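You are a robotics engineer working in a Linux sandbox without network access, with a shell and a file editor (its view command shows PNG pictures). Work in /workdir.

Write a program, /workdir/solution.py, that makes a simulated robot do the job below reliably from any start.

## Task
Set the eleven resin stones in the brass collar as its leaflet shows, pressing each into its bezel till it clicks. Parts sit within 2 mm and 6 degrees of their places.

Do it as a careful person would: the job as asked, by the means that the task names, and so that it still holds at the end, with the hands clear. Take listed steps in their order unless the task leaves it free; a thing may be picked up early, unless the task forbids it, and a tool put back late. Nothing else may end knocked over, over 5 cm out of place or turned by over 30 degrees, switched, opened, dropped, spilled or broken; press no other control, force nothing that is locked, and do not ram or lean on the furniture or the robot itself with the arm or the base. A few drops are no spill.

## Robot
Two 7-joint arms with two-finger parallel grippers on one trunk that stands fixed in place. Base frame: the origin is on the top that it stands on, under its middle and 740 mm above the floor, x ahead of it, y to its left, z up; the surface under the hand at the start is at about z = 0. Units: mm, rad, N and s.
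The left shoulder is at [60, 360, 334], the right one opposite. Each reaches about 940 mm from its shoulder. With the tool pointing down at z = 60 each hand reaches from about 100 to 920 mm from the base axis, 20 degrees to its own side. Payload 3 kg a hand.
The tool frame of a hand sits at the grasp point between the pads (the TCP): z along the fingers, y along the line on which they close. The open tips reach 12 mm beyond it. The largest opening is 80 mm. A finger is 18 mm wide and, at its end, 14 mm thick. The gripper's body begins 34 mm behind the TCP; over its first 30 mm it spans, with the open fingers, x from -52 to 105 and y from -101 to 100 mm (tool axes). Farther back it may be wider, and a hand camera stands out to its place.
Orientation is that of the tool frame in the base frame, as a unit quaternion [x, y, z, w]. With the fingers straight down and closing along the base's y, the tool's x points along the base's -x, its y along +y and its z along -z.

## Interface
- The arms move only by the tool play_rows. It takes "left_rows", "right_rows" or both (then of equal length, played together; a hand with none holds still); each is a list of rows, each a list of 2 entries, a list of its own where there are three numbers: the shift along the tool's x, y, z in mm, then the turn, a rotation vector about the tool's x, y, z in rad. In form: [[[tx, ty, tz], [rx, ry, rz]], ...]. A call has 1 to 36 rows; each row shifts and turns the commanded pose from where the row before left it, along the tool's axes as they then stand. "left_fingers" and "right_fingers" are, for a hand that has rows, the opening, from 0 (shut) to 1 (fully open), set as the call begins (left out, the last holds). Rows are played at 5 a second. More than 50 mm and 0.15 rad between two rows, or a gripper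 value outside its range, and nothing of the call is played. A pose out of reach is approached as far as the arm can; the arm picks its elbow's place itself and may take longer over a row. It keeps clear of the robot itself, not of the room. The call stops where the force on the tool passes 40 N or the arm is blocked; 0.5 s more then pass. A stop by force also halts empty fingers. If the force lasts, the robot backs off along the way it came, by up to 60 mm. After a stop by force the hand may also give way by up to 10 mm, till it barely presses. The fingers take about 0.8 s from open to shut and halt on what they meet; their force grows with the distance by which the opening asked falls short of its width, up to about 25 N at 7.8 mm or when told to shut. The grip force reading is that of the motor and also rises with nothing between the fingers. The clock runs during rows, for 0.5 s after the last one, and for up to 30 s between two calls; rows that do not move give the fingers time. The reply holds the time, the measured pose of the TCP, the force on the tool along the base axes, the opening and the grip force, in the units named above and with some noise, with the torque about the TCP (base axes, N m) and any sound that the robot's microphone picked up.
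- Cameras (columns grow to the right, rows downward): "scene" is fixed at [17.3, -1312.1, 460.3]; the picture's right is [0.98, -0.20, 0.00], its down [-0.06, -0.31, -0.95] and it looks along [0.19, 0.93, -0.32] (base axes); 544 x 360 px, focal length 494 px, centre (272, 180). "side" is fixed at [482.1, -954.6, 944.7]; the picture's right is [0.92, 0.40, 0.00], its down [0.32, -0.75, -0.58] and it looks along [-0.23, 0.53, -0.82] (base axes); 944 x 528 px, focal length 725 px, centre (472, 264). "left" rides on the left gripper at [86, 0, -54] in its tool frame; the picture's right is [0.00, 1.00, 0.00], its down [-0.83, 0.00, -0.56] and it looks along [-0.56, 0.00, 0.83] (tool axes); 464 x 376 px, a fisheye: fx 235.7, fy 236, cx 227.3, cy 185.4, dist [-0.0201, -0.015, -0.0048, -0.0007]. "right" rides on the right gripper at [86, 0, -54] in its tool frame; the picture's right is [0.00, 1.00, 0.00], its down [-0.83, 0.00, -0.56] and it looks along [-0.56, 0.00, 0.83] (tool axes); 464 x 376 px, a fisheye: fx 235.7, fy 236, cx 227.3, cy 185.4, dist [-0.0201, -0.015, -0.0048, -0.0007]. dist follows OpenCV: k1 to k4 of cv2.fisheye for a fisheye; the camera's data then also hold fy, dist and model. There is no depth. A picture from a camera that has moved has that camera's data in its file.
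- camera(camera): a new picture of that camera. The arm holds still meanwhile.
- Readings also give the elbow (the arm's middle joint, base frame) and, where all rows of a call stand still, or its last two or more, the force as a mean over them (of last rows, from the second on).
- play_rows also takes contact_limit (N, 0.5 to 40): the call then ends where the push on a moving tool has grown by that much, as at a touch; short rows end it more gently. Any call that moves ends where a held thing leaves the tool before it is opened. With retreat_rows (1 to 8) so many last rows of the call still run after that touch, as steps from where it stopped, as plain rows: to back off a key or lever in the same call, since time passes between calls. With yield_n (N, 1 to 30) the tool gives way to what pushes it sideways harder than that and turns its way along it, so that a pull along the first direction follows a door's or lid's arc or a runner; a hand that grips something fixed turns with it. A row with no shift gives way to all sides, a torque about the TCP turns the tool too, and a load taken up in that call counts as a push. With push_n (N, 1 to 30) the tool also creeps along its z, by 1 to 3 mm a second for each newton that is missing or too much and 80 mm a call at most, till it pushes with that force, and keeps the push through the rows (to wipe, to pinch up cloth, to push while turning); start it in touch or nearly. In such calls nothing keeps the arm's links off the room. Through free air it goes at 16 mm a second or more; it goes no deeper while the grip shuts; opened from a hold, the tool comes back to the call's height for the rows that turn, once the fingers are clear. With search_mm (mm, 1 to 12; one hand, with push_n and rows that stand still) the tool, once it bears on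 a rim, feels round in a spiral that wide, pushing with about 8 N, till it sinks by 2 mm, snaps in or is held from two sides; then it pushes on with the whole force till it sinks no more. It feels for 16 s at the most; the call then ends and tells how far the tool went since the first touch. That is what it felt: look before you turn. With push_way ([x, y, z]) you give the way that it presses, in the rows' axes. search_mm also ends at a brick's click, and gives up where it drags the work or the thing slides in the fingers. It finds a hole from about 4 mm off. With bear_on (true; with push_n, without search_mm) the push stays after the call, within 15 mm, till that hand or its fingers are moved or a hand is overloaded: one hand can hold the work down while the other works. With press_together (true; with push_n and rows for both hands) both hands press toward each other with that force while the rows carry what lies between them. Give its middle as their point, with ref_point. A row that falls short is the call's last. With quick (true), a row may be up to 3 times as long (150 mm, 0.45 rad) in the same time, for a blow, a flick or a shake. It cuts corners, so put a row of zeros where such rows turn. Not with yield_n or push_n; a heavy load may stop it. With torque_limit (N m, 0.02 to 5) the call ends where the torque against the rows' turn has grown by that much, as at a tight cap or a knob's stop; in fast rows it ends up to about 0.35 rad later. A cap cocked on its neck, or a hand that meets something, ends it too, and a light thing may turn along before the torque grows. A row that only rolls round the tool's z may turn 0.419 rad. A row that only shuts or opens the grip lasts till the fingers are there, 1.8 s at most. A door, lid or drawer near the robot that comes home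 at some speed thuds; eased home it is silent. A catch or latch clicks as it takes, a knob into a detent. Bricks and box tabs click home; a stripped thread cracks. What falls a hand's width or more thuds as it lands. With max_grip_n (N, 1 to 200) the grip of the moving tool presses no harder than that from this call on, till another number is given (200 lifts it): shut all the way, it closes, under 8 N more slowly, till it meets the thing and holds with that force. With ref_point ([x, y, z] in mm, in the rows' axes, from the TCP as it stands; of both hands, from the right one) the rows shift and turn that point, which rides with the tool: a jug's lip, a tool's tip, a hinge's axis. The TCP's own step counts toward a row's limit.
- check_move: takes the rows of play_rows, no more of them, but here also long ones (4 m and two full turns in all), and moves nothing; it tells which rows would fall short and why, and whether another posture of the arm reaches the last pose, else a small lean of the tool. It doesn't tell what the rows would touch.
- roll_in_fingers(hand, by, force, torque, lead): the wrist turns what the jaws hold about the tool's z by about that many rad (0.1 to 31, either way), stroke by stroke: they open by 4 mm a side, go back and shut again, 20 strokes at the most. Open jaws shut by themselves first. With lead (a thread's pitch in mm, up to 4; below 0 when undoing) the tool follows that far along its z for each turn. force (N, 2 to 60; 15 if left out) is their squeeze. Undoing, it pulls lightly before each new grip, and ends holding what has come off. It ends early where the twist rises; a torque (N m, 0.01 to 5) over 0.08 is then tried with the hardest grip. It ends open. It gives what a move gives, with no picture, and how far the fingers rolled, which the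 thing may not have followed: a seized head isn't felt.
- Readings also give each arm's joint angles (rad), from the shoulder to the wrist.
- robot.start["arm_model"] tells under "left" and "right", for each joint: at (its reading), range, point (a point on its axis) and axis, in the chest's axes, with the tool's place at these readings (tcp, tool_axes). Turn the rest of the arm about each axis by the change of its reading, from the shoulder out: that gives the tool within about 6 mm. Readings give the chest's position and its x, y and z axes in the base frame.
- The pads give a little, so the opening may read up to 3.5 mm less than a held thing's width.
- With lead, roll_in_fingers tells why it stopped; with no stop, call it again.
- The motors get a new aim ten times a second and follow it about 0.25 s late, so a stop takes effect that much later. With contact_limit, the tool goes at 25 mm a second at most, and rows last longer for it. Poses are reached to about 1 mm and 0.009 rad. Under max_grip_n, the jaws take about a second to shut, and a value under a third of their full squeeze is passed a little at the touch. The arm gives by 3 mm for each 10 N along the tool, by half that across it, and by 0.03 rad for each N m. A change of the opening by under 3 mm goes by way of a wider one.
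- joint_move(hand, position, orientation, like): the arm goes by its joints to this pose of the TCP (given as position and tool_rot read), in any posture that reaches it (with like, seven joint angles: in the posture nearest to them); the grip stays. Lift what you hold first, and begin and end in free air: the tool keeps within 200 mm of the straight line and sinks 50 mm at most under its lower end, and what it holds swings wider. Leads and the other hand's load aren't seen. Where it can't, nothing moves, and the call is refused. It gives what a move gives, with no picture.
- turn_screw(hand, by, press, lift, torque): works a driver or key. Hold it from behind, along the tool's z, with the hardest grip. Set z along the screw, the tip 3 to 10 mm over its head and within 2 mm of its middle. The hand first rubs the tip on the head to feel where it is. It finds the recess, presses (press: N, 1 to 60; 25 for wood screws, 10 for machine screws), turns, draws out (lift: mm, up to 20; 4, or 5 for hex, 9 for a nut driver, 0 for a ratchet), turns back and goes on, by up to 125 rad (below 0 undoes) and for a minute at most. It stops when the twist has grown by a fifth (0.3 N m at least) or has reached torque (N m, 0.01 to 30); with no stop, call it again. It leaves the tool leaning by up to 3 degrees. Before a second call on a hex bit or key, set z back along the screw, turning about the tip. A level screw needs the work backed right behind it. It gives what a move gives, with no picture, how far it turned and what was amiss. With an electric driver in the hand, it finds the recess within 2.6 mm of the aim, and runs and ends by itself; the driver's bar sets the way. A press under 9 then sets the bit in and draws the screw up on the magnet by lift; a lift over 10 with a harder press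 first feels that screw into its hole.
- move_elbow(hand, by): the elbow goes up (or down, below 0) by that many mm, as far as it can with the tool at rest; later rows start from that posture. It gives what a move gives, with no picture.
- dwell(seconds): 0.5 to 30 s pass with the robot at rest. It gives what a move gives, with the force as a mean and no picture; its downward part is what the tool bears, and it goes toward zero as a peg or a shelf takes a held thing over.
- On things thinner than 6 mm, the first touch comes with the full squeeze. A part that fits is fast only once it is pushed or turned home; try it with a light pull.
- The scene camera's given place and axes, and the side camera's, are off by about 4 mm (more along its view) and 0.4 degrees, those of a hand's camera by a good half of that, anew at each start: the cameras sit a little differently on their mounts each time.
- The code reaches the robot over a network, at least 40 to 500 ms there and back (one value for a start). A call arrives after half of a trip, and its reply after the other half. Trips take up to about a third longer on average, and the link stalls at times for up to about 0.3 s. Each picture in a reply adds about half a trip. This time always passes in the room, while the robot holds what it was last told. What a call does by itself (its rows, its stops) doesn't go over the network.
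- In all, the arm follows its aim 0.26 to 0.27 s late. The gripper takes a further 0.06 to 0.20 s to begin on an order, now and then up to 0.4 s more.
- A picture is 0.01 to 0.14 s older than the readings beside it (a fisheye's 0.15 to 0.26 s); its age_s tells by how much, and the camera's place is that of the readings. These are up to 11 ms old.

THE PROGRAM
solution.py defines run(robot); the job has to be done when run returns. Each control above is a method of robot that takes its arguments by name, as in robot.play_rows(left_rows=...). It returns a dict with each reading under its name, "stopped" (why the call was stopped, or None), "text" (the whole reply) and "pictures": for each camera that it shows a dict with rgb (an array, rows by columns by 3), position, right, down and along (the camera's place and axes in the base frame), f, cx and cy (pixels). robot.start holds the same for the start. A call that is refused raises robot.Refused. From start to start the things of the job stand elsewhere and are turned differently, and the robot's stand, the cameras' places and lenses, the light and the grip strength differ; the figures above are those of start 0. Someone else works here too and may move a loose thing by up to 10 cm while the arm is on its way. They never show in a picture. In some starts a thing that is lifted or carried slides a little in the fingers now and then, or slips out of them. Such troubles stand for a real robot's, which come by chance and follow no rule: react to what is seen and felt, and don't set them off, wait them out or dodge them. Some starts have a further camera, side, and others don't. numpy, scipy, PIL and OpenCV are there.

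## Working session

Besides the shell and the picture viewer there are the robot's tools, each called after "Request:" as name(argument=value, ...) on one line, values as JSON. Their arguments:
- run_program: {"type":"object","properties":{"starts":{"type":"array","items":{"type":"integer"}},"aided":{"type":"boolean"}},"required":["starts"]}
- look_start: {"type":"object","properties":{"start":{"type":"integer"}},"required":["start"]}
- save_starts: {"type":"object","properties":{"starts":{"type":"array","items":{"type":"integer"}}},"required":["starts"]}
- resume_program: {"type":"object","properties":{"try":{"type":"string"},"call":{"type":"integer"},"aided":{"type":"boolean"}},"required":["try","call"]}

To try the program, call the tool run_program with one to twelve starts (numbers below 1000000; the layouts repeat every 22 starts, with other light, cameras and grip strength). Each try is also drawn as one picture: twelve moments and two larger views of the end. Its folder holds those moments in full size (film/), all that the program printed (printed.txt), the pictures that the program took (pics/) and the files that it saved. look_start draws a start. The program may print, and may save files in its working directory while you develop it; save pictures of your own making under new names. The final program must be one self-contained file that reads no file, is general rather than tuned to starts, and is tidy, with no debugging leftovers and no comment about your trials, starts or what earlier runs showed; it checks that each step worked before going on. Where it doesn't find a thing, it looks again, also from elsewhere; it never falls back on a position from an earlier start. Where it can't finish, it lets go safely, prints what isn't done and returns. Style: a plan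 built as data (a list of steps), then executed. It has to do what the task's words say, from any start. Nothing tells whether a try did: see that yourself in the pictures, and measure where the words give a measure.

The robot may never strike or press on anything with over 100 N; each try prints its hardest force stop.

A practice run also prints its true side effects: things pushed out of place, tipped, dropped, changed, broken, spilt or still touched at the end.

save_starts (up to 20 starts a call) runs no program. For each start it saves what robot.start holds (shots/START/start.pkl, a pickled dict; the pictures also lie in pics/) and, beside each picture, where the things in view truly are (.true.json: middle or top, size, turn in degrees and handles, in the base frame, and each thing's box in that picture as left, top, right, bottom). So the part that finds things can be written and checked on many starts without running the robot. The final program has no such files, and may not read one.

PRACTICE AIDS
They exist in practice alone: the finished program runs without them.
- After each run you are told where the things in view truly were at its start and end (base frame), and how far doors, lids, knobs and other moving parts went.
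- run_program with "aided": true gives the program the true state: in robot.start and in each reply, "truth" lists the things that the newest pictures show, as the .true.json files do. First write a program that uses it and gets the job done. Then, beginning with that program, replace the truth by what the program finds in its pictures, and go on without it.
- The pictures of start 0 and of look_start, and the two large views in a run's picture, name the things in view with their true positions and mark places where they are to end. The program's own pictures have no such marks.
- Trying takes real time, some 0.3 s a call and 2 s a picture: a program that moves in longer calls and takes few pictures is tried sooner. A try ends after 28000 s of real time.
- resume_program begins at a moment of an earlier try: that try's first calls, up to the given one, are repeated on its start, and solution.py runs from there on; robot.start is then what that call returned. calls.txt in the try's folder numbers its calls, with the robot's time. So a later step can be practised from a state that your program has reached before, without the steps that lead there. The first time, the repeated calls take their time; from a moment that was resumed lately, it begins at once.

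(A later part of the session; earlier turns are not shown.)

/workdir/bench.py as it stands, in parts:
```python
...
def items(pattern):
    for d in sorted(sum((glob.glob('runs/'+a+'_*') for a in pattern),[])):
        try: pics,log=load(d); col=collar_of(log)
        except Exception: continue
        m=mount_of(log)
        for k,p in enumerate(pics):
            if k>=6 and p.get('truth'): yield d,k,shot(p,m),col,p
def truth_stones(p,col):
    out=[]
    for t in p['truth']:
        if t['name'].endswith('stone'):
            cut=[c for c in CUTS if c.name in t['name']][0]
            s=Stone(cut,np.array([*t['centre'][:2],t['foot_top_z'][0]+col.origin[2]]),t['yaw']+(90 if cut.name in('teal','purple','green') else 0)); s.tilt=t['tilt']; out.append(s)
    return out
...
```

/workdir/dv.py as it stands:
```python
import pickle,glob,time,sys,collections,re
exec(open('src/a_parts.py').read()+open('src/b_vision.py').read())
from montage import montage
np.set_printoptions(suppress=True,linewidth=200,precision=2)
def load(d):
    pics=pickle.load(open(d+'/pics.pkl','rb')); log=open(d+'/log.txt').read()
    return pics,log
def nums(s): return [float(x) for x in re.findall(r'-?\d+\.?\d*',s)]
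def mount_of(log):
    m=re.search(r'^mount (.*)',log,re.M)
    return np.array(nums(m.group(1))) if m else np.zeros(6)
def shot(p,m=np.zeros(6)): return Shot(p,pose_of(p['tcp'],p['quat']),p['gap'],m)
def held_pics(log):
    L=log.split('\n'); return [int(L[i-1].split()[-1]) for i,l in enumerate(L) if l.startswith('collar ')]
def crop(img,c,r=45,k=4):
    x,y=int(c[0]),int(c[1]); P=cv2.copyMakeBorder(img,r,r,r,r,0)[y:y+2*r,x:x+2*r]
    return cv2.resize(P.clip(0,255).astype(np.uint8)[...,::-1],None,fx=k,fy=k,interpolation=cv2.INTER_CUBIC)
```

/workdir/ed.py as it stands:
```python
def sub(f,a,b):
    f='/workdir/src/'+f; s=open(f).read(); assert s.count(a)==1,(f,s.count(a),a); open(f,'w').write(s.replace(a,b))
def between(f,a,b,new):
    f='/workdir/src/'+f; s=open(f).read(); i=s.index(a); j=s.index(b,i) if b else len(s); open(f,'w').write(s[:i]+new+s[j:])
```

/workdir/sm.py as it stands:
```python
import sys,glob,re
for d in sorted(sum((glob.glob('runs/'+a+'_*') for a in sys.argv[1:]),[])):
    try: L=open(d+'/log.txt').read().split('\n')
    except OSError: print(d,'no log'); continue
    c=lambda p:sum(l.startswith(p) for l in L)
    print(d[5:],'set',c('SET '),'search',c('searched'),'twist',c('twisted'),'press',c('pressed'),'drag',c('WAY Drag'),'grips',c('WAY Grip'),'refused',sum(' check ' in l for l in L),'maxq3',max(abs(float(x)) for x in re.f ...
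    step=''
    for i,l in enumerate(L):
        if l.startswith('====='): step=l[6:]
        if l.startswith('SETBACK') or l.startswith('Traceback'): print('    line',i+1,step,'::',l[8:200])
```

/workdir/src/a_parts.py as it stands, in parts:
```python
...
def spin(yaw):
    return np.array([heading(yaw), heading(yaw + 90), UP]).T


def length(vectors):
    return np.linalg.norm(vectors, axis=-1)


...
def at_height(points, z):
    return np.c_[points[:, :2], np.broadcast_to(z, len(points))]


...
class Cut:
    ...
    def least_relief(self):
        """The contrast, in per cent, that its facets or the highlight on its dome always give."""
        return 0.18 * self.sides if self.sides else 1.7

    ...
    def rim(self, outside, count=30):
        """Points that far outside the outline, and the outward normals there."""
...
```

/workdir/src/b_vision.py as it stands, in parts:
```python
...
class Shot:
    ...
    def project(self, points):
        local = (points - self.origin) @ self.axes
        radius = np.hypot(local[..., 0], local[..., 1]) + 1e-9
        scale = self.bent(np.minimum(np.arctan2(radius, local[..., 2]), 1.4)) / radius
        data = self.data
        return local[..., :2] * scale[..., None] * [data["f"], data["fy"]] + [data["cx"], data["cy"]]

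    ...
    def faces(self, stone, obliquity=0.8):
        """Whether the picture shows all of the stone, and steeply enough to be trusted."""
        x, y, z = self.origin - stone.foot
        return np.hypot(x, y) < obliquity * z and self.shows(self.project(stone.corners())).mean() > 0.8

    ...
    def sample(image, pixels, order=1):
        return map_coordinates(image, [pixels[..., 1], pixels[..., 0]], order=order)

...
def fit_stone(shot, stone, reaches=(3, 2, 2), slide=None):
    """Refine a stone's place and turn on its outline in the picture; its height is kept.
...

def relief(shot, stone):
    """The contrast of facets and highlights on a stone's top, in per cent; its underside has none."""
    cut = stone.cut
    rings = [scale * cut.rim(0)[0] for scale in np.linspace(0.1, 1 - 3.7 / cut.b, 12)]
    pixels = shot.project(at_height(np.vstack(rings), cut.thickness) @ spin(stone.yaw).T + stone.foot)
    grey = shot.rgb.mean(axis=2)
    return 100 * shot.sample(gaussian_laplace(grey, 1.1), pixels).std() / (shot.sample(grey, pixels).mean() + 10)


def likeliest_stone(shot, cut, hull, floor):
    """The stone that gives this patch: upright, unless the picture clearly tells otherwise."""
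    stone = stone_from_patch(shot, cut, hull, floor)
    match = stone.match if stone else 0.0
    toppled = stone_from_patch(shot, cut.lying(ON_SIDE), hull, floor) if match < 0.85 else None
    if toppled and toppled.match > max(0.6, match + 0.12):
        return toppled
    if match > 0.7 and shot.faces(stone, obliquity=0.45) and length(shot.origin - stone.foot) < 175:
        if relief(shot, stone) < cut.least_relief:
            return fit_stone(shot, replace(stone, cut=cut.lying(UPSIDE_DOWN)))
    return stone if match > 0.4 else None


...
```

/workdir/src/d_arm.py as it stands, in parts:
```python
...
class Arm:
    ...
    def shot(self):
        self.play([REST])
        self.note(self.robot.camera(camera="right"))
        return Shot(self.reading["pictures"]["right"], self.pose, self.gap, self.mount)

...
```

```bash
cd /workdir && cat > ud4.py <<'EOF'
exec(open('bench.py').read().split("if __name__")[0])
def sc(shot,stone):
    cut=stone.cut; out=[]
    for scale,img in ((0.6 if cut.sides else 0.72,shot.rgb.mean(axis=2)),(0.6 if cut.sides else 0.66,shot.rgb.mean(axis=2))):
        rings=[s*cut.rim(0)[0] for s in np.linspace(0.1,scale,12)]
        px=shot.project(at_height(np.vstack(rings),cut.thickness)@spin(stone.yaw).T+stone.foot)
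        e=-shot.sample(gaussian_laplace(img,1.1),px); lv=shot.sample(img,px).mean()+10
        out.append(100*(np.percentile(e,98)-np.median(e))/lv); out.append(100*np.sqrt(np.mean(np.clip(e-np.median(e),0,None)**2))/lv)
    return out
R=collections.defaultdict(list)
for d,k,s,col,p in items(sys.argv[1:]):
    for t in truth_stones(p,col):
        if length(s.origin-t.foot)<175 and s.faces(t,0.45) and t.foot[2]<5 and (t.tilt>150 or t.tilt<4):
            f=fit_stone(s,t,(4,3,2,2))
            if f.match>0.7: R[(t.cut.name,t.tilt>150)].append(sc(s,f))
for key in sorted(R):
    v=np.array(R[key]); print(key,len(v),*[np.percentile(v[:,i],[0,2,50] if not key[1] else [50,80,100]).round(2) for i in range(4)])
EOF
OMP_NUM_THREADS=1 python ud4.py 028 027 026 025 024 021 016
```

```text
('blue', False) 162 [ 2.65  3.54 26.85] [3.21 3.74 7.83] [ 1.56  2.48 27.07] [1.47 3.71 7.88]
('blue', True) 6 [0.73 0.84 1.98] [0.23 0.29 0.73] [0.58 0.74 1.94] [0.2  0.26 0.72]
('green', False) 199 [2.45 2.92 7.38] [0.89 0.95 2.14] [2.45 2.92 7.38] [0.89 0.95 2.14]
('green', True) 13 [1.02 1.7  2.55] [0.35 0.56 0.79] [1.02 1.7  2.55] [0.35 0.56 0.79]
('orange', False) 257 [2.02 2.32 5.76] [0.66 0.81 1.76] [2.02 2.32 5.76] [0.66 0.81 1.76]
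('orange', True) 9 [0.6  0.95 1.7 ] [0.22 0.37 0.52] [0.6  0.95 1.7 ] [0.22 0.37 0.52]
('purple', False) 303 [ 2.04  2.96 11.42] [2.23 2.57 4.39] [ 1.38  2.09 12.89] [1.3  2.25 4.51]
('purple', True) 12 [2.21 4.57 7.77] [0.64 1.17 2.13] [1.67 3.36 7.61] [0.54 0.89 2.09]
('red', False) 217 [ 6.64 12.6  25.56] [1.8  3.97 6.52] [ 3.97  8.16 26.62] [1.48 3.99 6.8 ]
('red', True) 16 [1.12 4.58 8.34] [0.36 1.4  2.63] [0.72 4.58 8.69] [0.29 1.41 2.69]
('teal', False) 89 [ 1.37  1.77 10.24] [2.28 2.43 3.9 ] [ 1.12  1.28 10.66] [1.02 1.45 3.97]
('teal', True) 16 [0.83 1.22 3.02] [0.3  0.43 0.96] [0.77 1.23 3.12] [0.26 0.43 0.96]
```

```bash
cd /workdir && python - <<'EOF'
from ed import *
between('b_vision.py','def relief(','def likeliest_stone(','''def relief(shot, stone):
    """The contrast of facets and highlights on a stone's top, in per cent; its underside has none."""
    cut, grey = stone.cut, shot.rgb.mean(axis=2)
    rings = np.vstack([scale * cut.rim(0)[0] for scale in np.linspace(0.1, 0.6 if cut.sides else 0.72, 12)])
    pixels = shot.project(at_height(rings, cut.thickness) @ spin(stone.yaw).T + stone.foot)
    bends = shot.sample(gaussian_laplace(grey, 1.1), pixels)
    glints = np.clip(np.median(bends) - bends, 0, None)
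    return 100 * np.sqrt(np.mean(glints ** 2)) / (shot.sample(grey, pixels).mean() + 10)


''')
sub('a_parts.py','return 0.18 * self.sides if self.sides else 1.7','return 0.12 * self.sides if self.sides else 1.6')
EOF
./build.sh
```

```text
1624 solution.py
```

Request:
run_program(starts=[25,41,43,44,45,46,47,48], aided=true)

```text
start 25: the program ran to its end; ended at 1036 s after 616 calls; force stops 0; side effects: none; picture: runs/029_start25/film.png
truly, at the start (base frame, mm): oval teal stone middle [411.0, -441.0, 6.0], turned -40.0 degrees; square orange stone middle [118.0, -78.0, 6.0], turned -72.0 degrees; square orange stone middle [170.0, -250.0, 6.0], turned -120.0 degrees; oval purple stone middle [352.0, -356.0, 6.0], turned -46.0 degrees; oval purple stone middle [202.0, -79.0, 6.0], turned -154.0 degrees; round red stone middle [167.0, -350.0, 6.0], turned -81.0 degrees; round red stone middle [365.0, -41.0, 6.0], turned -117.0 degrees; round blue stone middle [265.0, -45.0, 6.0], turned -80.0 degrees; round blue stone middle [195.0, -294.0, 6.0], turned -81.0 degrees; six-sided green stone middle [419.0, -5.0, 6.0], turned -98.0 degrees; six-sided green stone middle [284.0, 49.0, 6.0], turned -20.0 degrees; collar leaflet middle [586.0, -169.0, 133.0], turned -91.0 degrees; comb bar middle [365.0, 150.0, 10.0], turned -90.0 degrees; clasp tin middle [290.0, -585.0, 9.0], turned -90.0 degrees; purple bead vial middle [290.0, -645.0, 23.0], turned -90.0 degrees; brass collar middle [358.0, -190.0, 23.0], turned -90.0 degrees
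truly, at the end (base frame, mm): oval teal stone middle [300.0, -191.0, 30.0], turned -93.0 degrees; square orange stone middle [310.0, -154.0, 29.0], turned 1.0 degrees; square orange stone middle [311.0, -227.0, 29.0], turned -89.0 degrees; oval purple stone middle [333.0, -256.0, 30.0], turned -88.0 degrees; oval purple stone middle [331.0, -125.0, 30.0], turned -91.0 degrees; round red stone middle [364.0, -271.0, 30.0], turned 54.0 degrees; round red stone middle [361.0, -108.0, 30.0], turned -131.0 degrees; round blue stone middle [268.0, -170.0, 30.0], turned -148.0 degrees; round blue stone middle [269.0, -213.0, 30.0], turned -121.0 degrees; six-sided green stone middle [291.0, -256.0, 29.0], turned -89.0 degrees; six-sided green stone middle [288.0, -126.0, 29.0], turned -30.0 degrees; brass collar middle [357.0, -190.0, 23.0], turned -89.0 degrees; collar leaflet middle [586.0, -169.0, 133.0], turned -91.0 degrees; loom leaflet middle [614.0, 405.0, 133.0], turned -90.0 degrees; blue thread spool middle [475.0, 290.0, 18.0], turned -90.0 degrees; clasp tin middle [290.0, -585.0, 9.0], turned -90.0 degrees
lay out the red stones: stopped in row 9 (right hand): the arm was blocked (arm near the robot's body); the commanded pose is now the measured one
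set the right orange stone: the orange stone slipped out of the fingers
All eleven stones are set.

start 41: the program ran to its end; ended at 873 s after 558 calls; force stops 0; side effects: none; picture: runs/029_start41/film.png
truly, at the start (base frame, mm): oval teal stone middle [382.0, -444.0, 6.0], turned -58.0 degrees; square orange stone middle [354.0, -13.0, 6.0], turned -52.0 degrees; square orange stone middle [317.0, -407.0, 6.0], turned -113.0 degrees; oval purple stone middle [296.0, -348.0, 6.0], turned -80.0 degrees; oval purple stone middle [161.0, 44.0, 6.0], turned -162.0 degrees; round red stone middle [107.0, -257.0, 6.0], turned -68.0 degrees; round red stone middle [239.0, -28.0, 6.0], turned -78.0 degrees; round blue stone middle [201.0, -140.0, 6.0], turned -62.0 degrees; round blue stone middle [182.0, -284.0, 6.0], turned -105.0 degrees; six-sided green stone middle [436.0, 0.0, 6.0], turned -81.0 degrees; six-sided green stone middle [167.0, -57.0, 6.0], turned -45.0 degrees; collar leaflet middle [602.0, -175.0, 133.0], turned -87.0 degrees; clasp tin middle [290.0, -585.0, 9.0], turned -90.0 degrees; teal bead vial middle [230.0, -585.0, 23.0], turned -90.0 degrees; purple bead vial middle [290.0, -645.0, 23.0], turned -90.0 degrees; orange bead vial middle [170.0, -585.0, 23.0], turned -90.0 degrees
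truly, at the end (base frame, mm): oval teal stone middle [301.0, -191.0, 30.0], turned -90.0 degrees; square orange stone middle [311.0, -155.0, 29.0], turned 1.0 degrees; square orange stone middle [311.0, -228.0, 29.0], turned 1.0 degrees; oval purple stone middle [334.0, -257.0, 30.0], turned -90.0 degrees; oval purple stone middle [332.0, -126.0, 30.0], turned -89.0 degrees; round red stone middle [364.0, -273.0, 30.0], turned -133.0 degrees; round red stone middle [363.0, -109.0, 30.0], turned -99.0 degrees; round blue stone middle [269.0, -170.0, 30.0], turned -93.0 degrees; round blue stone middle [269.0, -213.0, 30.0], turned -75.0 degrees; six-sided green stone middle [291.0, -256.0, 29.0], turned -29.0 degrees; six-sided green stone middle [290.0, -127.0, 29.0], turned 31.0 degrees; brass collar middle [358.0, -191.0, 23.0], turned -89.0 degrees; collar leaflet middle [602.0, -175.0, 133.0], turned -87.0 degrees; loom leaflet middle [614.0, 405.0, 133.0], turned -90.0 degrees; blue thread spool middle [475.0, 290.0, 18.0], turned -90.0 degrees; clasp tin middle [290.0, -585.0, 9.0], turned -90.0 degrees
set the right blue stone: the blue stone slipped out of the fingers
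All eleven stones are set.

start 43: the program ran to its end; ended at 756 s after 550 calls; force stops 0; side effects: none; picture: runs/029_start43/film.png
truly, at the start (base frame, mm): oval teal stone middle [416.0, -574.0, 6.0], turned -56.0 degrees; square orange stone middle [278.0, -201.0, 6.0], turned -108.0 degrees; square orange stone middle [292.0, -556.0, 6.0], turned -158.0 degrees; oval purple stone middle [302.0, -596.0, 6.0], turned -16.0 degrees; oval purple stone middle [340.0, -248.0, 6.0], turned -168.0 degrees; round red stone middle [217.0, -550.0, 6.0], turned -115.0 degrees; round red stone middle [245.0, -133.0, 6.0], turned -104.0 degrees; round blue stone middle [357.0, -202.0, 6.0], turned -105.0 degrees; round blue stone middle [335.0, -640.0, 6.0], turned -117.0 degrees; six-sided green stone middle [439.0, -200.0, 6.0], turned -101.0 degrees; six-sided green stone middle [292.0, -114.0, 6.0], turned -55.0 degrees; blue thread spool middle [475.0, 90.0, 18.0], turned -90.0 degrees; brass collar middle [358.0, -390.0, 23.0], turned -90.0 degrees; collar leaflet middle [595.0, -411.0, 133.0], turned -94.0 degrees; loom leaflet middle [614.0, 205.0, 133.0], turned -90.0 degrees; warp roller middle [373.0, 10.0, 12.0], turned -90.0 degrees
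truly, at the end (base frame, mm): oval teal stone middle [301.0, -390.0, 30.0], turned -90.0 degrees; square orange stone middle [312.0, -353.0, 29.0], turned 179.0 degrees; square orange stone middle [311.0, -427.0, 29.0], turned 179.0 degrees; oval purple stone middle [332.0, -456.0, 30.0], turned 88.0 degrees; oval purple stone middle [334.0, -325.0, 30.0], turned -92.0 degrees; round red stone middle [363.0, -473.0, 30.0], turned -108.0 degrees; round red stone middle [364.0, -309.0, 30.0], turned 163.0 degrees; round blue stone middle [269.0, -368.0, 30.0], turned -131.0 degrees; round blue stone middle [269.0, -411.0, 30.0], turned -52.0 degrees; six-sided green stone middle [291.0, -325.0, 29.0], turned -150.0 degrees; six-sided green stone middle [290.0, -455.0, 29.0], turned 31.0 degrees; brass collar middle [358.0, -391.0, 23.0], turned -91.0 degrees; collar leaflet middle [595.0, -411.0, 133.0], turned -94.0 degrees; loom leaflet middle [614.0, 205.0, 133.0], turned -90.0 degrees; comb bar middle [365.0, -50.0, 10.0], turned -90.0 degrees; white bead pot middle [475.0, 263.0, 16.0], turned -90.0 degrees
set the left purple stone: stopped in row 2 (right hand): the held thing left the tool; the commanded pose is now the measured one
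set the right purple stone: the right purple stone went in askew
All eleven stones are set.

start 44: the program ran to its end; ended at 764 s after 455 calls; force stops 0; side effects: none; picture: runs/029_start44/film.png
truly, at the start (base frame, mm): oval teal stone middle [162.0, -589.0, 6.0], turned -56.0 degrees; square orange stone middle [194.0, -284.0, 6.0], turned -83.0 degrees; square orange stone middle [170.0, -543.0, 6.0], turned -151.0 degrees; oval purple stone middle [399.0, -570.0, 6.0], turned -37.0 degrees; oval purple stone middle [344.0, -118.0, 6.0], turned -152.0 degrees; round red stone middle [198.0, -438.0, 6.0], turned -68.0 degrees; round red stone middle [407.0, -198.0, 6.0], turned -82.0 degrees; round blue stone middle [279.0, -239.0, 6.0], turned -51.0 degrees; round blue stone middle [330.0, -628.0, 6.0], turned -83.0 degrees; six-sided green stone middle [361.0, -250.0, 6.0], turned -53.0 degrees; six-sided green stone middle [408.0, -156.0, 6.0], turned -11.0 degrees; vial stopper middle [95.0, -814.0, 9.0], turned 90.0 degrees; orange bead vial middle [170.0, -785.0, 23.0], turned -90.0 degrees; collar leaflet middle [588.0, -386.0, 133.0], turned -88.0 degrees; blue thread spool middle [475.0, 90.0, 18.0], turned -90.0 degrees; green bead vial middle [170.0, -845.0, 23.0], turned -90.0 degrees
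truly, at the end (base frame, mm): oval teal stone middle [300.0, -388.0, 30.0], turned 88.0 degrees; square orange stone middle [311.0, -352.0, 29.0], turned -91.0 degrees; square orange stone middle [310.0, -425.0, 29.0], turned 179.0 degrees; oval purple stone middle [331.0, -454.0, 30.0], turned 91.0 degrees; oval purple stone middle [333.0, -323.0, 30.0], turned -90.0 degrees; round red stone middle [361.0, -471.0, 30.0], turned -29.0 degrees; round red stone middle [364.0, -308.0, 30.0], turned -109.0 degrees; round blue stone middle [269.0, -366.0, 30.0], turned -129.0 degrees; round blue stone middle [268.0, -409.0, 30.0], turned -25.0 degrees; six-sided green stone middle [291.0, -323.0, 29.0], turned -32.0 degrees; six-sided green stone middle [288.0, -453.0, 29.0], turned -31.0 degrees; brass collar middle [357.0, -389.0, 23.0], turned -91.0 degrees; collar leaflet middle [588.0, -386.0, 133.0], turned -88.0 degrees; loom leaflet middle [614.0, 205.0, 133.0], turned -90.0 degrees; comb bar middle [365.0, -50.0, 10.0], turned -90.0 degrees; white bead pot middle [475.0, 263.0, 16.0], turned -90.0 degrees
All eleven stones are set.

start 45: the program ran to its end; ended at 744 s after 507 calls; force stops 0; side effects: none; picture: runs/029_start45/film.png
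truly, at the start (base frame, mm): oval teal stone middle [398.0, -603.0, 6.0], turned 8.0 degrees; square orange stone middle [168.0, -234.0, 6.0], turned -56.0 degrees; square orange stone middle [353.0, -601.0, 6.0], turned -92.0 degrees; oval purple stone middle [292.0, -552.0, 6.0], turned -63.0 degrees; oval purple stone middle [286.0, -254.0, 6.0], turned -161.0 degrees; round red stone middle [199.0, -475.0, 6.0], turned -62.0 degrees; round red stone middle [426.0, -187.0, 6.0], turned -80.0 degrees; round blue stone middle [208.0, -350.0, 6.0], turned -101.0 degrees; round blue stone middle [185.0, -557.0, 6.0], turned -56.0 degrees; six-sided green stone middle [367.0, -236.0, 6.0], turned -71.0 degrees; six-sided green stone middle [291.0, -130.0, 6.0], turned -38.0 degrees; vial stopper middle [95.0, -814.0, 9.0], turned 90.0 degrees; orange bead vial middle [170.0, -785.0, 23.0], turned -90.0 degrees; green bead vial middle [170.0, -845.0, 23.0], turned -90.0 degrees; vial stopper middle [95.0, -870.0, 9.0], turned 90.0 degrees; comb bar middle [365.0, -50.0, 10.0], turned -90.0 degrees
truly, at the end (base frame, mm): oval teal stone middle [300.0, -392.0, 30.0], turned 90.0 degrees; square orange stone middle [310.0, -355.0, 29.0], turned -89.0 degrees; square orange stone middle [311.0, -428.0, 29.0], turned -179.0 degrees; oval purple stone middle [333.0, -457.0, 30.0], turned -89.0 degrees; oval purple stone middle [331.0, -325.0, 30.0], turned -90.0 degrees; round red stone middle [364.0, -472.0, 30.0], turned -61.0 degrees; round red stone middle [361.0, -309.0, 30.0], turned -107.0 degrees; round blue stone middle [268.0, -371.0, 30.0], turned -107.0 degrees; round blue stone middle [269.0, -413.0, 30.0], turned -19.0 degrees; six-sided green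 stone middle [289.0, -327.0, 29.0], turned 150.0 degrees; six-sided green stone middle [291.0, -457.0, 29.0], turned 31.0 degrees; collar leaflet middle [591.0, -337.0, 133.0], turned -93.0 degrees; brass collar middle [357.0, -391.0, 23.0], turned -89.0 degrees; loom leaflet middle [614.0, 205.0, 133.0], turned -90.0 degrees; comb bar middle [365.0, -50.0, 10.0], turned -90.0 degrees; white bead pot middle [475.0, 263.0, 16.0], turned -90.0 degrees
All eleven stones are set.

start 46: the program ran to its end; ended at 630 s after 454 calls; force stops 0; side effects: none; picture: runs/029_start46/film.png
truly, at the start (base frame, mm): oval teal stone middle [336.0, -626.0, 6.0], turned -6.0 degrees; square orange stone middle [138.0, -252.0, 6.0], turned -91.0 degrees; square orange stone middle [189.0, -514.0, 6.0], turned -133.0 degrees; oval purple stone middle [268.0, -580.0, 6.0], turned -85.0 degrees; oval purple stone middle [259.0, -125.0, 6.0], turned -137.0 degrees; round red stone middle [321.0, -535.0, 6.0], turned -58.0 degrees; round red stone middle [357.0, -140.0, 6.0], turned -59.0 degrees; round blue stone middle [277.0, -170.0, 6.0], turned -106.0 degrees; round blue stone middle [171.0, -605.0, 6.0], turned -97.0 degrees; six-sided green stone middle [385.0, -236.0, 6.0], turned -85.0 degrees; six-sided green stone middle [160.0, -179.0, 6.0], turned -59.0 degrees; collar leaflet middle [596.0, -346.0, 133.0], turned -90.0 degrees; blue thread spool middle [475.0, 90.0, 18.0], turned -90.0 degrees; brass collar middle [358.0, -390.0, 23.0], turned -90.0 degrees; comb bar middle [365.0, -50.0, 10.0], turned -90.0 degrees; warp roller middle [373.0, 10.0, 12.0], turned -90.0 degrees
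truly, at the end (base frame, mm): oval teal stone middle [301.0, -389.0, 30.0], turned 90.0 degrees; square orange stone middle [311.0, -352.0, 29.0], turned 179.0 degrees; square orange stone middle [311.0, -426.0, 29.0], turned 179.0 degrees; oval purple stone middle [332.0, -455.0, 30.0], turned -90.0 degrees; oval purple stone middle [333.0, -323.0, 30.0], turned -93.0 degrees; round red stone middle [362.0, -471.0, 30.0], turned -9.0 degrees; round red stone middle [364.0, -308.0, 30.0], turned -141.0 degrees; round blue stone middle [269.0, -367.0, 30.0], turned -148.0 degrees; round blue stone middle [268.0, -410.0, 30.0], turned -45.0 degrees; six-sided green stone middle [291.0, -324.0, 29.0], turned 149.0 degrees; six-sided green stone middle [289.0, -454.0, 29.0], turned -89.0 degrees; brass collar middle [358.0, -389.0, 23.0], turned -91.0 degrees; collar leaflet middle [596.0, -346.0, 133.0], turned -90.0 degrees; loom leaflet middle [614.0, 205.0, 133.0], turned -90.0 degrees; comb bar middle [365.0, -50.0, 10.0], turned -90.0 degrees; white bead pot middle [475.0, 263.0, 16.0], turned -90.0 degrees
All eleven stones are set.

start 47: the program ran to its end; ended at 911 s after 582 calls; force stops 0; side effects: none; picture: runs/029_start47/film.png
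truly, at the start (base frame, mm): oval teal stone middle [411.0, -441.0, 6.0], turned -40.0 degrees; square orange stone middle [118.0, -78.0, 6.0], turned -72.0 degrees; square orange stone middle [170.0, -250.0, 6.0], turned -120.0 degrees; oval purple stone middle [352.0, -356.0, 6.0], turned -46.0 degrees; oval purple stone middle [202.0, -79.0, 6.0], turned -154.0 degrees; round red stone middle [167.0, -350.0, 6.0], turned -81.0 degrees; round red stone middle [365.0, -41.0, 6.0], turned -117.0 degrees; round blue stone middle [265.0, -45.0, 6.0], turned -80.0 degrees; round blue stone middle [195.0, -294.0, 6.0], turned -81.0 degrees; six-sided green stone middle [419.0, -5.0, 6.0], turned -98.0 degrees; six-sided green stone middle [284.0, 49.0, 6.0], turned -20.0 degrees; collar leaflet middle [586.0, -169.0, 133.0], turned -91.0 degrees; brass collar middle [358.0, -190.0, 23.0], turned -90.0 degrees; clasp tin middle [290.0, -585.0, 9.0], turned -90.0 degrees; teal bead vial middle [230.0, -585.0, 23.0], turned -90.0 degrees; purple bead vial middle [290.0, -645.0, 23.0], turned -90.0 degrees
truly, at the end (base frame, mm): oval teal stone middle [301.0, -189.0, 30.0], turned -91.0 degrees; square orange stone middle [311.0, -226.0, 29.0], turned 1.0 degrees; square orange stone middle [311.0, -152.0, 29.0], turned -91.0 degrees; oval purple stone middle [333.0, -254.0, 30.0], turned -90.0 degrees; oval purple stone middle [333.0, -123.0, 30.0], turned -90.0 degrees; round red stone middle [363.0, -271.0, 30.0], turned 49.0 degrees; round red stone middle [364.0, -107.0, 30.0], turned -156.0 degrees; round blue stone middle [269.0, -167.0, 30.0], turned -148.0 degrees; round blue stone middle [269.0, -210.0, 30.0], turned -132.0 degrees; six-sided green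 stone middle [290.0, -254.0, 29.0], turned -90.0 degrees; six-sided green stone middle [290.0, -124.0, 29.0], turned -31.0 degrees; brass collar middle [358.0, -189.0, 23.0], turned -90.0 degrees; collar leaflet middle [586.0, -169.0, 133.0], turned -91.0 degrees; loom leaflet middle [614.0, 405.0, 133.0], turned -90.0 degrees; blue thread spool middle [475.0, 290.0, 18.0], turned -90.0 degrees; clasp tin middle [290.0, -585.0, 9.0], turned -90.0 degrees
All eleven stones are set.

start 48: the program ran to its end; ended at 808 s after 564 calls; force stops 0; side effects: none; picture: runs/029_start48/film.png
truly, at the start (base frame, mm): oval teal stone middle [414.0, -412.0, 6.0], turned -43.0 degrees; square orange stone middle [194.0, -132.0, 6.0], turned -57.0 degrees; square orange stone middle [309.0, -355.0, 6.0], turned -142.0 degrees; oval purple stone middle [400.0, -340.0, 6.0], turned -28.0 degrees; oval purple stone middle [110.0, -81.0, 6.0], turned -165.0 degrees; round red stone middle [162.0, -257.0, 6.0], turned -108.0 degrees; round red stone middle [252.0, -50.0, 6.0], turned -58.0 degrees; round blue stone middle [314.0, 0.0, 6.0], turned -88.0 degrees; round blue stone middle [285.0, -403.0, 6.0], turned -95.0 degrees; six-sided green stone middle [357.0, -5.0, 6.0], turned -99.0 degrees; six-sided green stone middle [394.0, 75.0, 6.0], turned -23.0 degrees; collar leaflet middle [587.0, -249.0, 133.0], turned -89.0 degrees; clasp tin middle [290.0, -585.0, 9.0], turned -90.0 degrees; purple bead vial middle [290.0, -645.0, 23.0], turned -90.0 degrees; brass collar middle [358.0, -190.0, 23.0], turned -90.0 degrees; teal bead vial middle [230.0, -585.0, 23.0], turned -90.0 degrees
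truly, at the end (base frame, mm): oval teal stone middle [301.0, -191.0, 30.0], turned 91.0 degrees; square orange stone middle [311.0, -155.0, 29.0], turned 0.0 degrees; square orange stone middle [311.0, -228.0, 29.0], turned -90.0 degrees; oval purple stone middle [333.0, -257.0, 30.0], turned -89.0 degrees; oval purple stone middle [332.0, -125.0, 30.0], turned -89.0 degrees; round red stone middle [364.0, -273.0, 30.0], turned -146.0 degrees; round red stone middle [363.0, -109.0, 30.0], turned -106.0 degrees; round blue stone middle [269.0, -213.0, 30.0], turned -130.0 degrees; round blue stone middle [269.0, -170.0, 30.0], turned -70.0 degrees; six-sided green stone middle [291.0, -256.0, 29.0], turned -89.0 degrees; six-sided green stone middle [289.0, -127.0, 29.0], turned -29.0 degrees; collar leaflet middle [587.0, -249.0, 133.0], turned -89.0 degrees; brass collar middle [358.0, -191.0, 23.0], turned -89.0 degrees; loom leaflet middle [614.0, 405.0, 133.0], turned -90.0 degrees; blue thread spool middle [475.0, 290.0, 18.0], turned -90.0 degrees; clasp tin middle [290.0, -585.0, 9.0], turned -90.0 degrees
All eleven stones are set.
```

```bash
cd /workdir && python sm.py 029
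```

```text
029_start25 set 11 search 7 twist 0 press 12 drag 2 grips 17 refused 4 maxq3 0.6 real time 716
    line 140 lay out the red stones 0 :: stopped in row 9 (right hand): the arm was blocked (arm near the robot's body); the commanded pose is now the measured one
    line 360 set the right orange stone 0 :: the orange stone slipped out of the fingers
029_start41 set 11 search 4 twist 0 press 11 drag 3 grips 16 refused 1 maxq3 0.6 real time 643
    line 521 set the right blue stone 0 :: the blue stone slipped out of the fingers
029_start43 set 11 search 9 twist 0 press 12 drag 0 grips 15 refused 1 maxq3 0.5 real time 606
    line 225 set the left purple stone 0 :: stopped in row 2 (right hand): the held thing left the tool; the commanded pose is now the measured one
    line 356 set the right purple stone 0 :: the right purple stone went in askew
029_start44 set 11 search 3 twist 0 press 11 drag 2 grips 11 refused 1 maxq3 0.8 real time 538
029_start45 set 11 search 6 twist 0 press 11 drag 3 grips 12 refused 1 maxq3 0.5 real time 589
029_start46 set 11 search 2 twist 0 press 12 drag 1 grips 12 refused 1 maxq3 0.6 real time 499
029_start47 set 11 search 4 twist 0 press 11 drag 2 grips 16 refused 1 maxq3 0.6 real time 692
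029_start48 set 11 search 8 twist 0 press 12 drag 0 grips 16 refused 1 maxq3 0.6 real time 605
```

```bash
cd /workdir && sed -n '112,175p' runs/029_start25/log.txt | grep -v "rows=1 \|picture" | cut -c1-260; grep -h "check right" runs/029*/log.txt | cut -c1-200; ls runs/029_start25; grep -i "hardest\|stops so far" runs/029_start25/calls.txt | tail -3
```

```text
saw ['pu[201.3 -81.3]115/1.00', 'or[116.8 -79.3]19/0.90'] of 11
look purple [201.3 -81.3   1.2] minus truth [-0.7 -2.3  1.2] -0.75 1.00
WAY Grip(turn=np.float64(-90.0), pitch=25, lean=1.0, play=3.0, height=3.0, lowest=0.0)
  #102 rows=3 t171 [207.1 -78.1  32.6  25.   24.9   0.4] F[ 0.3 -0.3  0.5] g28.7 q3 0.5 
  #103 rows=9 contact_limit=5 t173 [201.2 -81.9  19.8  25.4  25.2   0.1] F[ 0.9  0.3 -0.8] g28.7 q3 0.4 
  #104 rows=4 fingers=0.0 t175 [200.3 -81.   19.7  25.4  25.   -0.2] F[-0.1  0.2  0.5] g21.3 q3 0.4 
  #105 rows=6 t177 [218.8 -72.7  65.2  25.4  25.   -0.2] F[ 0.1  0.  -0.5] g21.3 q3 0.5 
  #107 rows=9 t181 [375.   50.4  66.1  52.3  25.1  -0. ] F[0.6 0.5 0.1] g21.3 q3 0.3 
saw ['re[364.8 -42.6]6/0.94', 'bl[263.5 -47.4]3/0.90', 'gr[283.3  47.7]10/0.88', 'gr[417.5  -6.1]53/0.60'] of 10
  #110 rows=4 t185 [362.9  37.7  27.8  52.7  24.8   0.1] F[-0.6  0.3  0.4] g21.3 q3 0.3 
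  #111 rows=13 contact_limit=3 t188 [360.2  32.4  20.   52.7  24.8   0.1] F[-1.1 -0.1  0.5] g21.3 q3 0.3 stopped in row 13 (right hand): the force on the tool changed by as much as was asked; the commanded pose now lies on the row's li
  #112 rows=4 fingers=0.36 t190 [360.2  32.4  20.   52.7  24.8   0.1] F[ 0.2 -0.1 -0.1] g29.4 q3 0.3 
  #113 rows=6 t192 [373.3  49.6  66.4  52.7  24.8   0.1] F[ 0.6  0.9 -0.8] g29.4 q3 0.4 
  #115 rows=4 t195 [374.5  51.5  69.9  52.7  24.8   0.1] F[-0.1  0.2 -0. ] g29.4 q3 0.4 
saw ['pu[360.5  32.1]143/1.00', 're[364.9 -42.6]5/0.98', 'gr[283.5  47.5]11/0.90', 'bl[263.6 -47.5]-1/0.88', 'gr[418.4  -6.3]52/0.79'] of 11
look purple [360.5  32.1   1.2] minus truth [-0.5 -1.9  1.2] 0.30 1.00
===== lay out the red stones 0
  #119 rows=16 t203 [ 225.7 -347.8   81.4    4.4   45.3   -0. ] F[-0.2 -0.7  0.1] g29.4 q3 0.0 
saw ['re[ 166.7 -352.2]2/1.00', 'bl[ 195.1 -295.3]-2/0.83'] of 11
look red [ 166.7 -352.2    1.2] minus truth [-0.3 -2.2  1.2] 0.00 1.00
  #123 rows=9 fingers=1.0 t217 [ 210.5 -401.9   66.8   23.8   57.3    2.8] F[-0.8  0.1 -0.3] g80.0 q3 -0.0 stopped in row 9 (right hand): the arm was blocked (arm near the robot's body); the commanded pose is now the measured one
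SETBACK stopped in row 9 (right hand): the arm was blocked (arm near the robot's body); the commanded pose is now the measured one
  #124 rows=4 fingers=1.0 t219 [ 210.6 -402.    66.9   23.8   57.3    2.8] F[-0.1 -0.2  0.1] g80.0 q3 -0.0 
  #126 rows=11 t222 [ 365.3 -361.8  204.9    0.2   25.    -0.1] F[-0.   0.1  0.2] g80.0 q3 -0.0 
saw ['te[ 379.3 -440.4]111/1.00', 'pu[ 351.3 -357.4]44/1.00', 'or[ 281.6 -357.1]-1/0.96', 're[ 167.4 -352. ]2/0.94', 'bl[ 195.8 -295.2]-3/0.85'] of 12
  #130 rows=8 t227 [ 355.9 -190.1  206.7   -0.4   25.1    0. ] F[-0.2  0.5 -0.2] g80.0 q3 0.2 
saw ['pu[ 350.9 -358. ]44/1.00', 're[315.    3.3]-46/1.00', 'or[ 281.  -356.9]-0/0.98', 'gr[418.2  -6.6]49/0.96', 'bl[264.  -45.9]4/0.85', 'or[116.9 -79.7]17/0.83', 'bl[ 193.8 -295.5]6/0.77', 're[ 167.5 -351.5]-12/0.75'] of 11
  #134 rows=8 t233 [365.9 -22.  204.6  -0.4  25.    0. ] F[ 0.2  0.8 -0. ] g80.0 q3 0.4 
saw ['or[117.1 -79.5]18/1.00', 'pu[360.5  32. ]147/1.00', 're[314.7   3.9]0/1.00', 'bl[263.9 -47.3]-2/1.00', 'gr[283.5  46.9]11/1.00', 'gr[418.2  -6.8]52/0.98'] of 11
===== lay out the red stones 1
  #138 rows=14 t240 [ 229.9 -348.    83.9    4.9   45.3    0.1] F[ 0.1 -0.8 -0.5] g80.0 q3 0.0 
saw ['re[ 166.5 -352.2]4/0.96', 'bl[ 194.9 -295.8]4/0.79'] of 11
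look red [ 166.5 -352.2    1.2] minus truth [-0.5 -2.2  1.2] 0.00 0.96
  #141 check right hand would fall short: row 7 (row 7: the arm would meet the robot's body; short by 8.0 mm and 0.0 rad; another posture of the arm reaches the last pose)
  #142 check right hand would fall short: row 7 (row 7: the arm would meet the robot's body; short by 8.0 mm and 0.0 rad; another posture of the arm reaches the last pose)
  #143 check right hand would fall short: row 8 (row 8: the arm would meet the robot's body; short by 6.0 mm and 0.0 rad; another posture of the arm reaches the last pose)
  #145 rows=7 fingers=1.0 t254 [ 240.3 -376.    63.6   24.    54.6    0.1] F[-0.2 -0.1  0.1] g80.0 q3 0.0 
saw ['re[ 167.5 -352.3]-39/0.75'] of 11
look red [ 167.5 -352.3    1.2] minus truth [ 0.5 -2.3  1.2] 0.00 0.75
WAY Drag(offset=array([ 25.1, -44.6,  27.2,  24.2,  55. ,   0. ]), shift=array([ 33.9, -33.9,   0. ]), height=np.float64(12.963564955187943), lean=1.0)
  #148 rows=7 t259 [ 198.6 -392.5   36.    24.    54.9   -0.3] F[0.4 0.  0.1] g80.0 q3 0.0 right hand out of reach, approached as far as the arm can: row 6 (row 6: the arm would meet the robot's body; short by 7.0 mm and 
  #149 rows=2 t260 [ 198.7 -392.5   36.    24.    54.9   -0.3] F[-0.4  0.2 -1.1] g80.0 q3 0.0 right hand out of reach, approached as far as the arm can: row 1 (row 1: the arm would meet the robot's body; short by 9.0 mm and 
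  #150 rows=2 t261 [ 198.6 -392.5   36.    24.    55.    -0.3] F[-0.2 -0.1 -0.4] g80.0 q3 0.0 right hand out of reach, approached as far as the arm can: row 1 (row 1: the arm would meet the robot's body; short by 8.0 mm and 
  #151 rows=2 t262 [ 198.6 -392.5   36.    24.1   54.9   -0.3] F[-0.7  0.1  0.7] g80.0 q3 0.0 right hand out of reach, approached as far as the arm can: row 1 (row 1: the arm would meet the robot's body; short by 8.0 mm and 
  #152 rows=2 t263 [ 198.6 -392.5   36.    24.    55.    -0.3] F[-0.4 -0.3  1. ] g80.0 q3 0.0 right hand out of reach, approached as far as the arm can: row 1 (row 1: the arm would meet the robot's body; short by 8.0 mm and 
  #153 rows=32 contact_limit=2 t269 [ 195.6 -397.5   26.7   24.3   55.1   -0.1] F[ 0.2 -0.7  0.7] g80.0 q3 -0.0 stopped in row 28 (right hand): the force on the tool changed by as much as was asked; the commanded pose now lies on the row's li
  #154 rows=4 push_n=6.0 t271 [ 195.5 -397.7   26.1   24.3   55.2    0.3] F[ 0.4 -0.2  4.2] g79.9 q3 -0.0 
  #141 check right hand would fall short: row 7 (row 7: the arm would meet the robot's body; short by 8.0 mm and 0.0 rad; another posture of the arm reaches the last pose)
  #142 check right hand would fall short: row 7 (row 7: the arm would meet the robot's body; short by 8.0 mm and 0.0 rad; another posture of the arm reaches the last pose)
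  #143 check right hand would fall short: row 8 (row 8: the arm would meet the robot's body; short by 6.0 mm and 0.0 rad; another posture of the arm reaches the last pose)
calls.txt
film
film.png
log.txt
pics
pics.pkl
printed.txt
solution.py
```

```bash
cd /workdir && sed -n '205,228p;305,358p' runs/029_start43/log.txt | grep -v "rows=1 \|picture" | cut -c1-200; grep -h "^off\|^seated teal" runs/029_start25/log.txt | head -3;  grep -h "^above teal" runs/029*/log.txt
```

```text
saw ['pu[ 338.6 -250.9]100/1.00'] of 8
look purple [ 338.6 -250.9    1.2] minus truth [-1.4 -2.9  1.2] -2.06 1.00
  #163 rows=16 fingers=0.3 t220 [ 338.3 -250.    65.8  -79.6   25.    -0.1] F[ 0.1 -0.  -0.1] g24.0 q3 0.2 
saw ['bl[ 355.9 -203.6]2/1.00', 're[ 245.6 -135.4]122/0.92', 'gr[ 379.6 -145.9]46/0.88', 'pu[ 338.7 -250.2]104/0.85', 'gr[ 290.9 -116.3]35/0.69'] of 8
look purple [ 338.7 -250.2    1.2] minus truth [-1.3 -2.2  1.2] 1.55 0.85
WAY Grip(turn=np.float64(-180.0), pitch=25, lean=0.0, play=4.0, height=3.8, lowest=0.0)
  #167 rows=5 t224 [ 357.4 -301.7   76.3  -68.5   24.8    0.3] F[-0.  -0.2  0. ] g24.0 q3 0.1 
above purple [ 338.7 -250.2    1.2] minus truth [-1.3 -2.2  1.2] 0.74 0.85
  #171 rows=5 fingers=0.3 t226 [ 338.4 -248.7   65.3  -77.5   25.1   -0.1] F[-0.1  0.3 -0.1] g24.0 q3 0.2 
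  #172 rows=2 t228 [ 339.3 -249.9   34.   -77.5   25.1   -0.1] F[-0.8  0.   0.2] g24.0 q3 0.2 
  #173 rows=8 contact_limit=5 t230 [ 339.5 -249.8   20.4  -76.9   24.9    0.3] F[0.5 0.3 0.4] g24.0 q3 0.2 
  #174 rows=4 fingers=0.0 t231 [ 339.5 -249.8   20.5  -76.9   24.9    0.3] F[-0.2  0.1  0.4] g14.5 q3 0.2 
  #175 rows=5 t233 [ 339.1 -249.9   65.5  -77.1   24.9    0.3] F[-0.5  0.3  0.7] g14.5 q3 0.2 
  #177 rows=13 t236 [ 330.2 -325.8   66.3    0.9   25.3   -0.2] F[-0.1 -0.  -0.2] g0.0 q3 0.1 
  #178 rows=3 t237 [ 330.5 -325.8   66.7    0.8   25.2   -0. ] F[ 0.4 -0.3  0.4] g0.0 q3 0.1 stopped in row 2 (right hand): the held thing left the tool; the commanded pose is now the measured one
SETBACK stopped in row 2 (right hand): the held thing left the tool; the commanded pose is now the measured one
  #179 rows=4 fingers=0.05 t239 [ 330.5 -325.8   66.6    0.8   25.2   -0. ] F[-0.1  0.1  0. ] g4.1 q3 0.1 
  #181 rows=11 t242 [ 365.1 -561.1  205.    -0.1   25.1   -0. ] F[ 0.1 -0.6  0.4] g4.1 q3 -0.2 
collar [ 299.8 -392.9    1.2] 0.35 262.00
seated purple [ 331.  -327.3   24.2] minus truth [-1.  -2.3  0.2] -0.02 1.00
off [-0.3 -0.2  0. ] -1.37
SET left purple
===== set the right purple stone 0
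  #251 rows=16 fingers=0.3 t331 [ 293.7 -618.6   66.1 -102.    25.4    0.2] F[-0.2 -0.2  0.3] g24.1 q3 -0.4 
saw ['pu[ 300.5 -597.8]73/0.96', 're[ 214.9 -551.5]1/0.92'] of 7
look purple [ 300.5 -597.8    1.2] minus truth [-1.5 -1.8  1.2] -0.92 0.96
WAY Grip(turn=np.float64(-180.0), pitch=25, lean=1.0, play=4.0, height=3.8, lowest=0.0)
  #255 rows=5 t334 [ 292.2 -651.5   76.   -99.1   25.    -0.1] F[ 0.  -0.5 -0.2] g24.1 q3 -0.4 
above purple [ 300.5 -597.8    1.2] minus truth [-1.5 -1.8  1.2] -1.58 0.96
  #259 rows=5 fingers=0.3 t337 [ 294.4 -617.1   66.4 -107.4   24.9   -0.1] F[-0.2  0.4 -0.1] g24.1 q3 -0.4 
  #260 rows=3 t338 [ 299.9 -603.3   33.3 -107.4   24.9   -0.1] F[-0.7  0.2 -0.6] g24.1 q3 -0.3 
  #261 rows=2 t339 [ 298.9 -603.3   33.1 -108.    24.9   -0.1] F[ 0.8 -0.8 -0.3] g24.1 q3 -0.3 
  #262 rows=9 contact_limit=5 t342 [ 300.6 -597.1   20.5 -107.6   25.3    0.3] F[0.4 0.9 0.1] g24.1 q3 -0.3 
  #263 rows=4 fingers=0.0 t343 [ 300.6 -597.2   20.6 -107.6   25.2    0.4] F[-0.1  0.   0.3] g14.1 q3 -0.3 
  #264 rows=6 t345 [ 293.5 -616.6   65.6 -107.6   25.3    0.3] F[-0.4 -1.2 -0.6] g14.1 q3 -0.4 
  #266 rows=17 t349 [ 331.3 -459.3   66.4    0.3   25.2    0.1] F[0.  0.1 0.1] g14.7 q3 -0.2 
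  #267 rows=3 t351 [ 332.4 -458.5   51.6    0.6   24.7   -0.1] F[ 0.3 -0.7  0. ] g14.7 q3 -0.2 
collar [ 299.6 -393.     1.2] 0.33 222.00
held [-2.3 -0.   0. ] 0.57
expected purple [ 333.1 -458.5   32.3] minus truth [ 1.1 -0.5  1.3] -15.38 1.00 lie 0 tilt 5
seen purple [ 330.8 -458.6   32.3] minus truth [-1.2 -0.6  1.3] -15.38 0.57 lie 0 tilt 5
  #270 rows=2 t352 [ 332.4 -458.6   48.3   -0.    25.1    0.1] F[-0.3 -0.6 -1.2] g14.7 q3 -0.1 
  #271 rows=14 contact_limit=4 t354 [ 332.1 -458.5   48.1   -0.    25.2    0.1] F[-0.2  0.6  0.5] g14.7 q3 -0.1 stopped in row 3 (right hand): the force on the tool changed by as much as was asked; th
touch [-0.2 -0.   4.5] []
  #272 rows=4 push_n=14 search_mm=2.5 t358 [ 334.3 -456.7   43.3    0.    24.8   -0.2] F[0.1 1.2 9.1] g14.6 q3 -0.1 the right tool went since the first touch: [1.0, 1.5, -3.1] | heard: snap | stopped 
searched [ 2.   1.8 -0.3] ['snap']
  #273 rows=4 push_n=6 t359 [ 334.3 -456.7   43.2    0.    24.8   -0.2] F[-1.3  0.6  5.2] g14.6 q3 -0.1 
  #274 rows=4 fingers=0.24 t361 [ 334.3 -456.7   43.2    0.    24.8   -0.2] F[-0.   0.1  0.1] g18.4 q3 -0.1 
  #275 rows=3 t362 [ 334.2 -456.8   64.7    0.    24.7   -0.2] F[ 0.7 -0.8  0.3] g18.4 q3 -0.2 
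  #277 rows=5 t364 [ 386.7 -458.7   76.2   -0.4   25.3   -0.1] F[ 0.5 -0.3  0.2] g18.4 q3 -0.1 
collar [ 299.9 -393.2    1.2] 0.35 295.00
seated purple [ 331.9 -458.7   24.2] minus truth [-1.1 -1.7  0.2] -0.17 1.00
off [-0.3 -0.1  0. ] 9.48
  #281 rows=5 fingers=0.24 t367 [ 332.2 -458.    66.7    0.3   25.     0.1] F[-0.6 -0.3 -0.1] g18.4 q3 -0.2 
  #282 rows=2 t368 [ 330.8 -459.1   57.     0.3   25.     0.1] F[ 0.1 -0.1 -1. ] g18.4 q3 -0.2 
  #283 rows=8 contact_limit=5 t370 [ 331.9 -458.1   43.5    0.3   25.     0.1] F[-0.6  0.4 -0.2] g18.8 q3 -0.2 
  #284 rows=4 fingers=0.0 t372 [ 332.1 -457.    43.6    0.4   25.     0.1] F[0.3 5.1 0.4] g14.8 q3 -0.1 
  #285 rows=4 t373 [ 331.7 -459.    48.5    0.3   25.     0.1] F[0.5 0.8 0.1] g14.7 q3 -0.2 heard: pop
  #286 seconds=3 t377 [ 331.7 -459.    48.5    0.3   25.     0.1] F[ 0.1  0.1 -0.1] g14.7 q3 -0.2 
SETBACK the right purple stone went in askew
  #287 rows=3 t378 [ 331.3 -458.8   66.4    0.3   25.     0.1] F[-1.2  1.3  0.1] g14.7 q3 -0.2 
  #289 rows=8 t381 [ 339.1 -556.4   66.3  -34.9   24.9   -0.1] F[ 0.1 -0.4 -0.3] g14.7 q3 -0.3 
seated teal [ 299.6 -192.4   24.2] minus truth [-0.4 -1.4  0.2] 0.14 0.96
off [-0.1 -0.3  0. ] -3.82
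off [-0.1  0.1  0. ] -0.37
above teal [ 379.1 -440.2    1.2] minus truth [-0.9 -2.2  1.2] 0.11 1.00
above teal [ 380.4 -436.5    1. ] minus truth [-0.6 -1.5  1. ] -0.36 1.00
above teal [ 415.  -575.8    1.2] minus truth [-1.  -1.8  1.2] -0.75 1.00
above teal [ 160.4 -588.9    1.4] minus truth [-1.6  0.1  1.4] 0.55 0.98
above teal [ 396.6 -604.3    1.3] minus truth [-1.4 -1.3  1.3] 0.42 1.00
above teal [ 335.3 -625.2    1.3] minus truth [-0.7  0.8  1.3] -1.04 1.00
above teal [ 377.6 -436.     1.1] minus truth [-1.4  0.   1.1] 0.40 0.96
above teal [ 380.1 -419.     1.2] minus truth [ 0.1 -2.   1.2] -0.38 1.00
```

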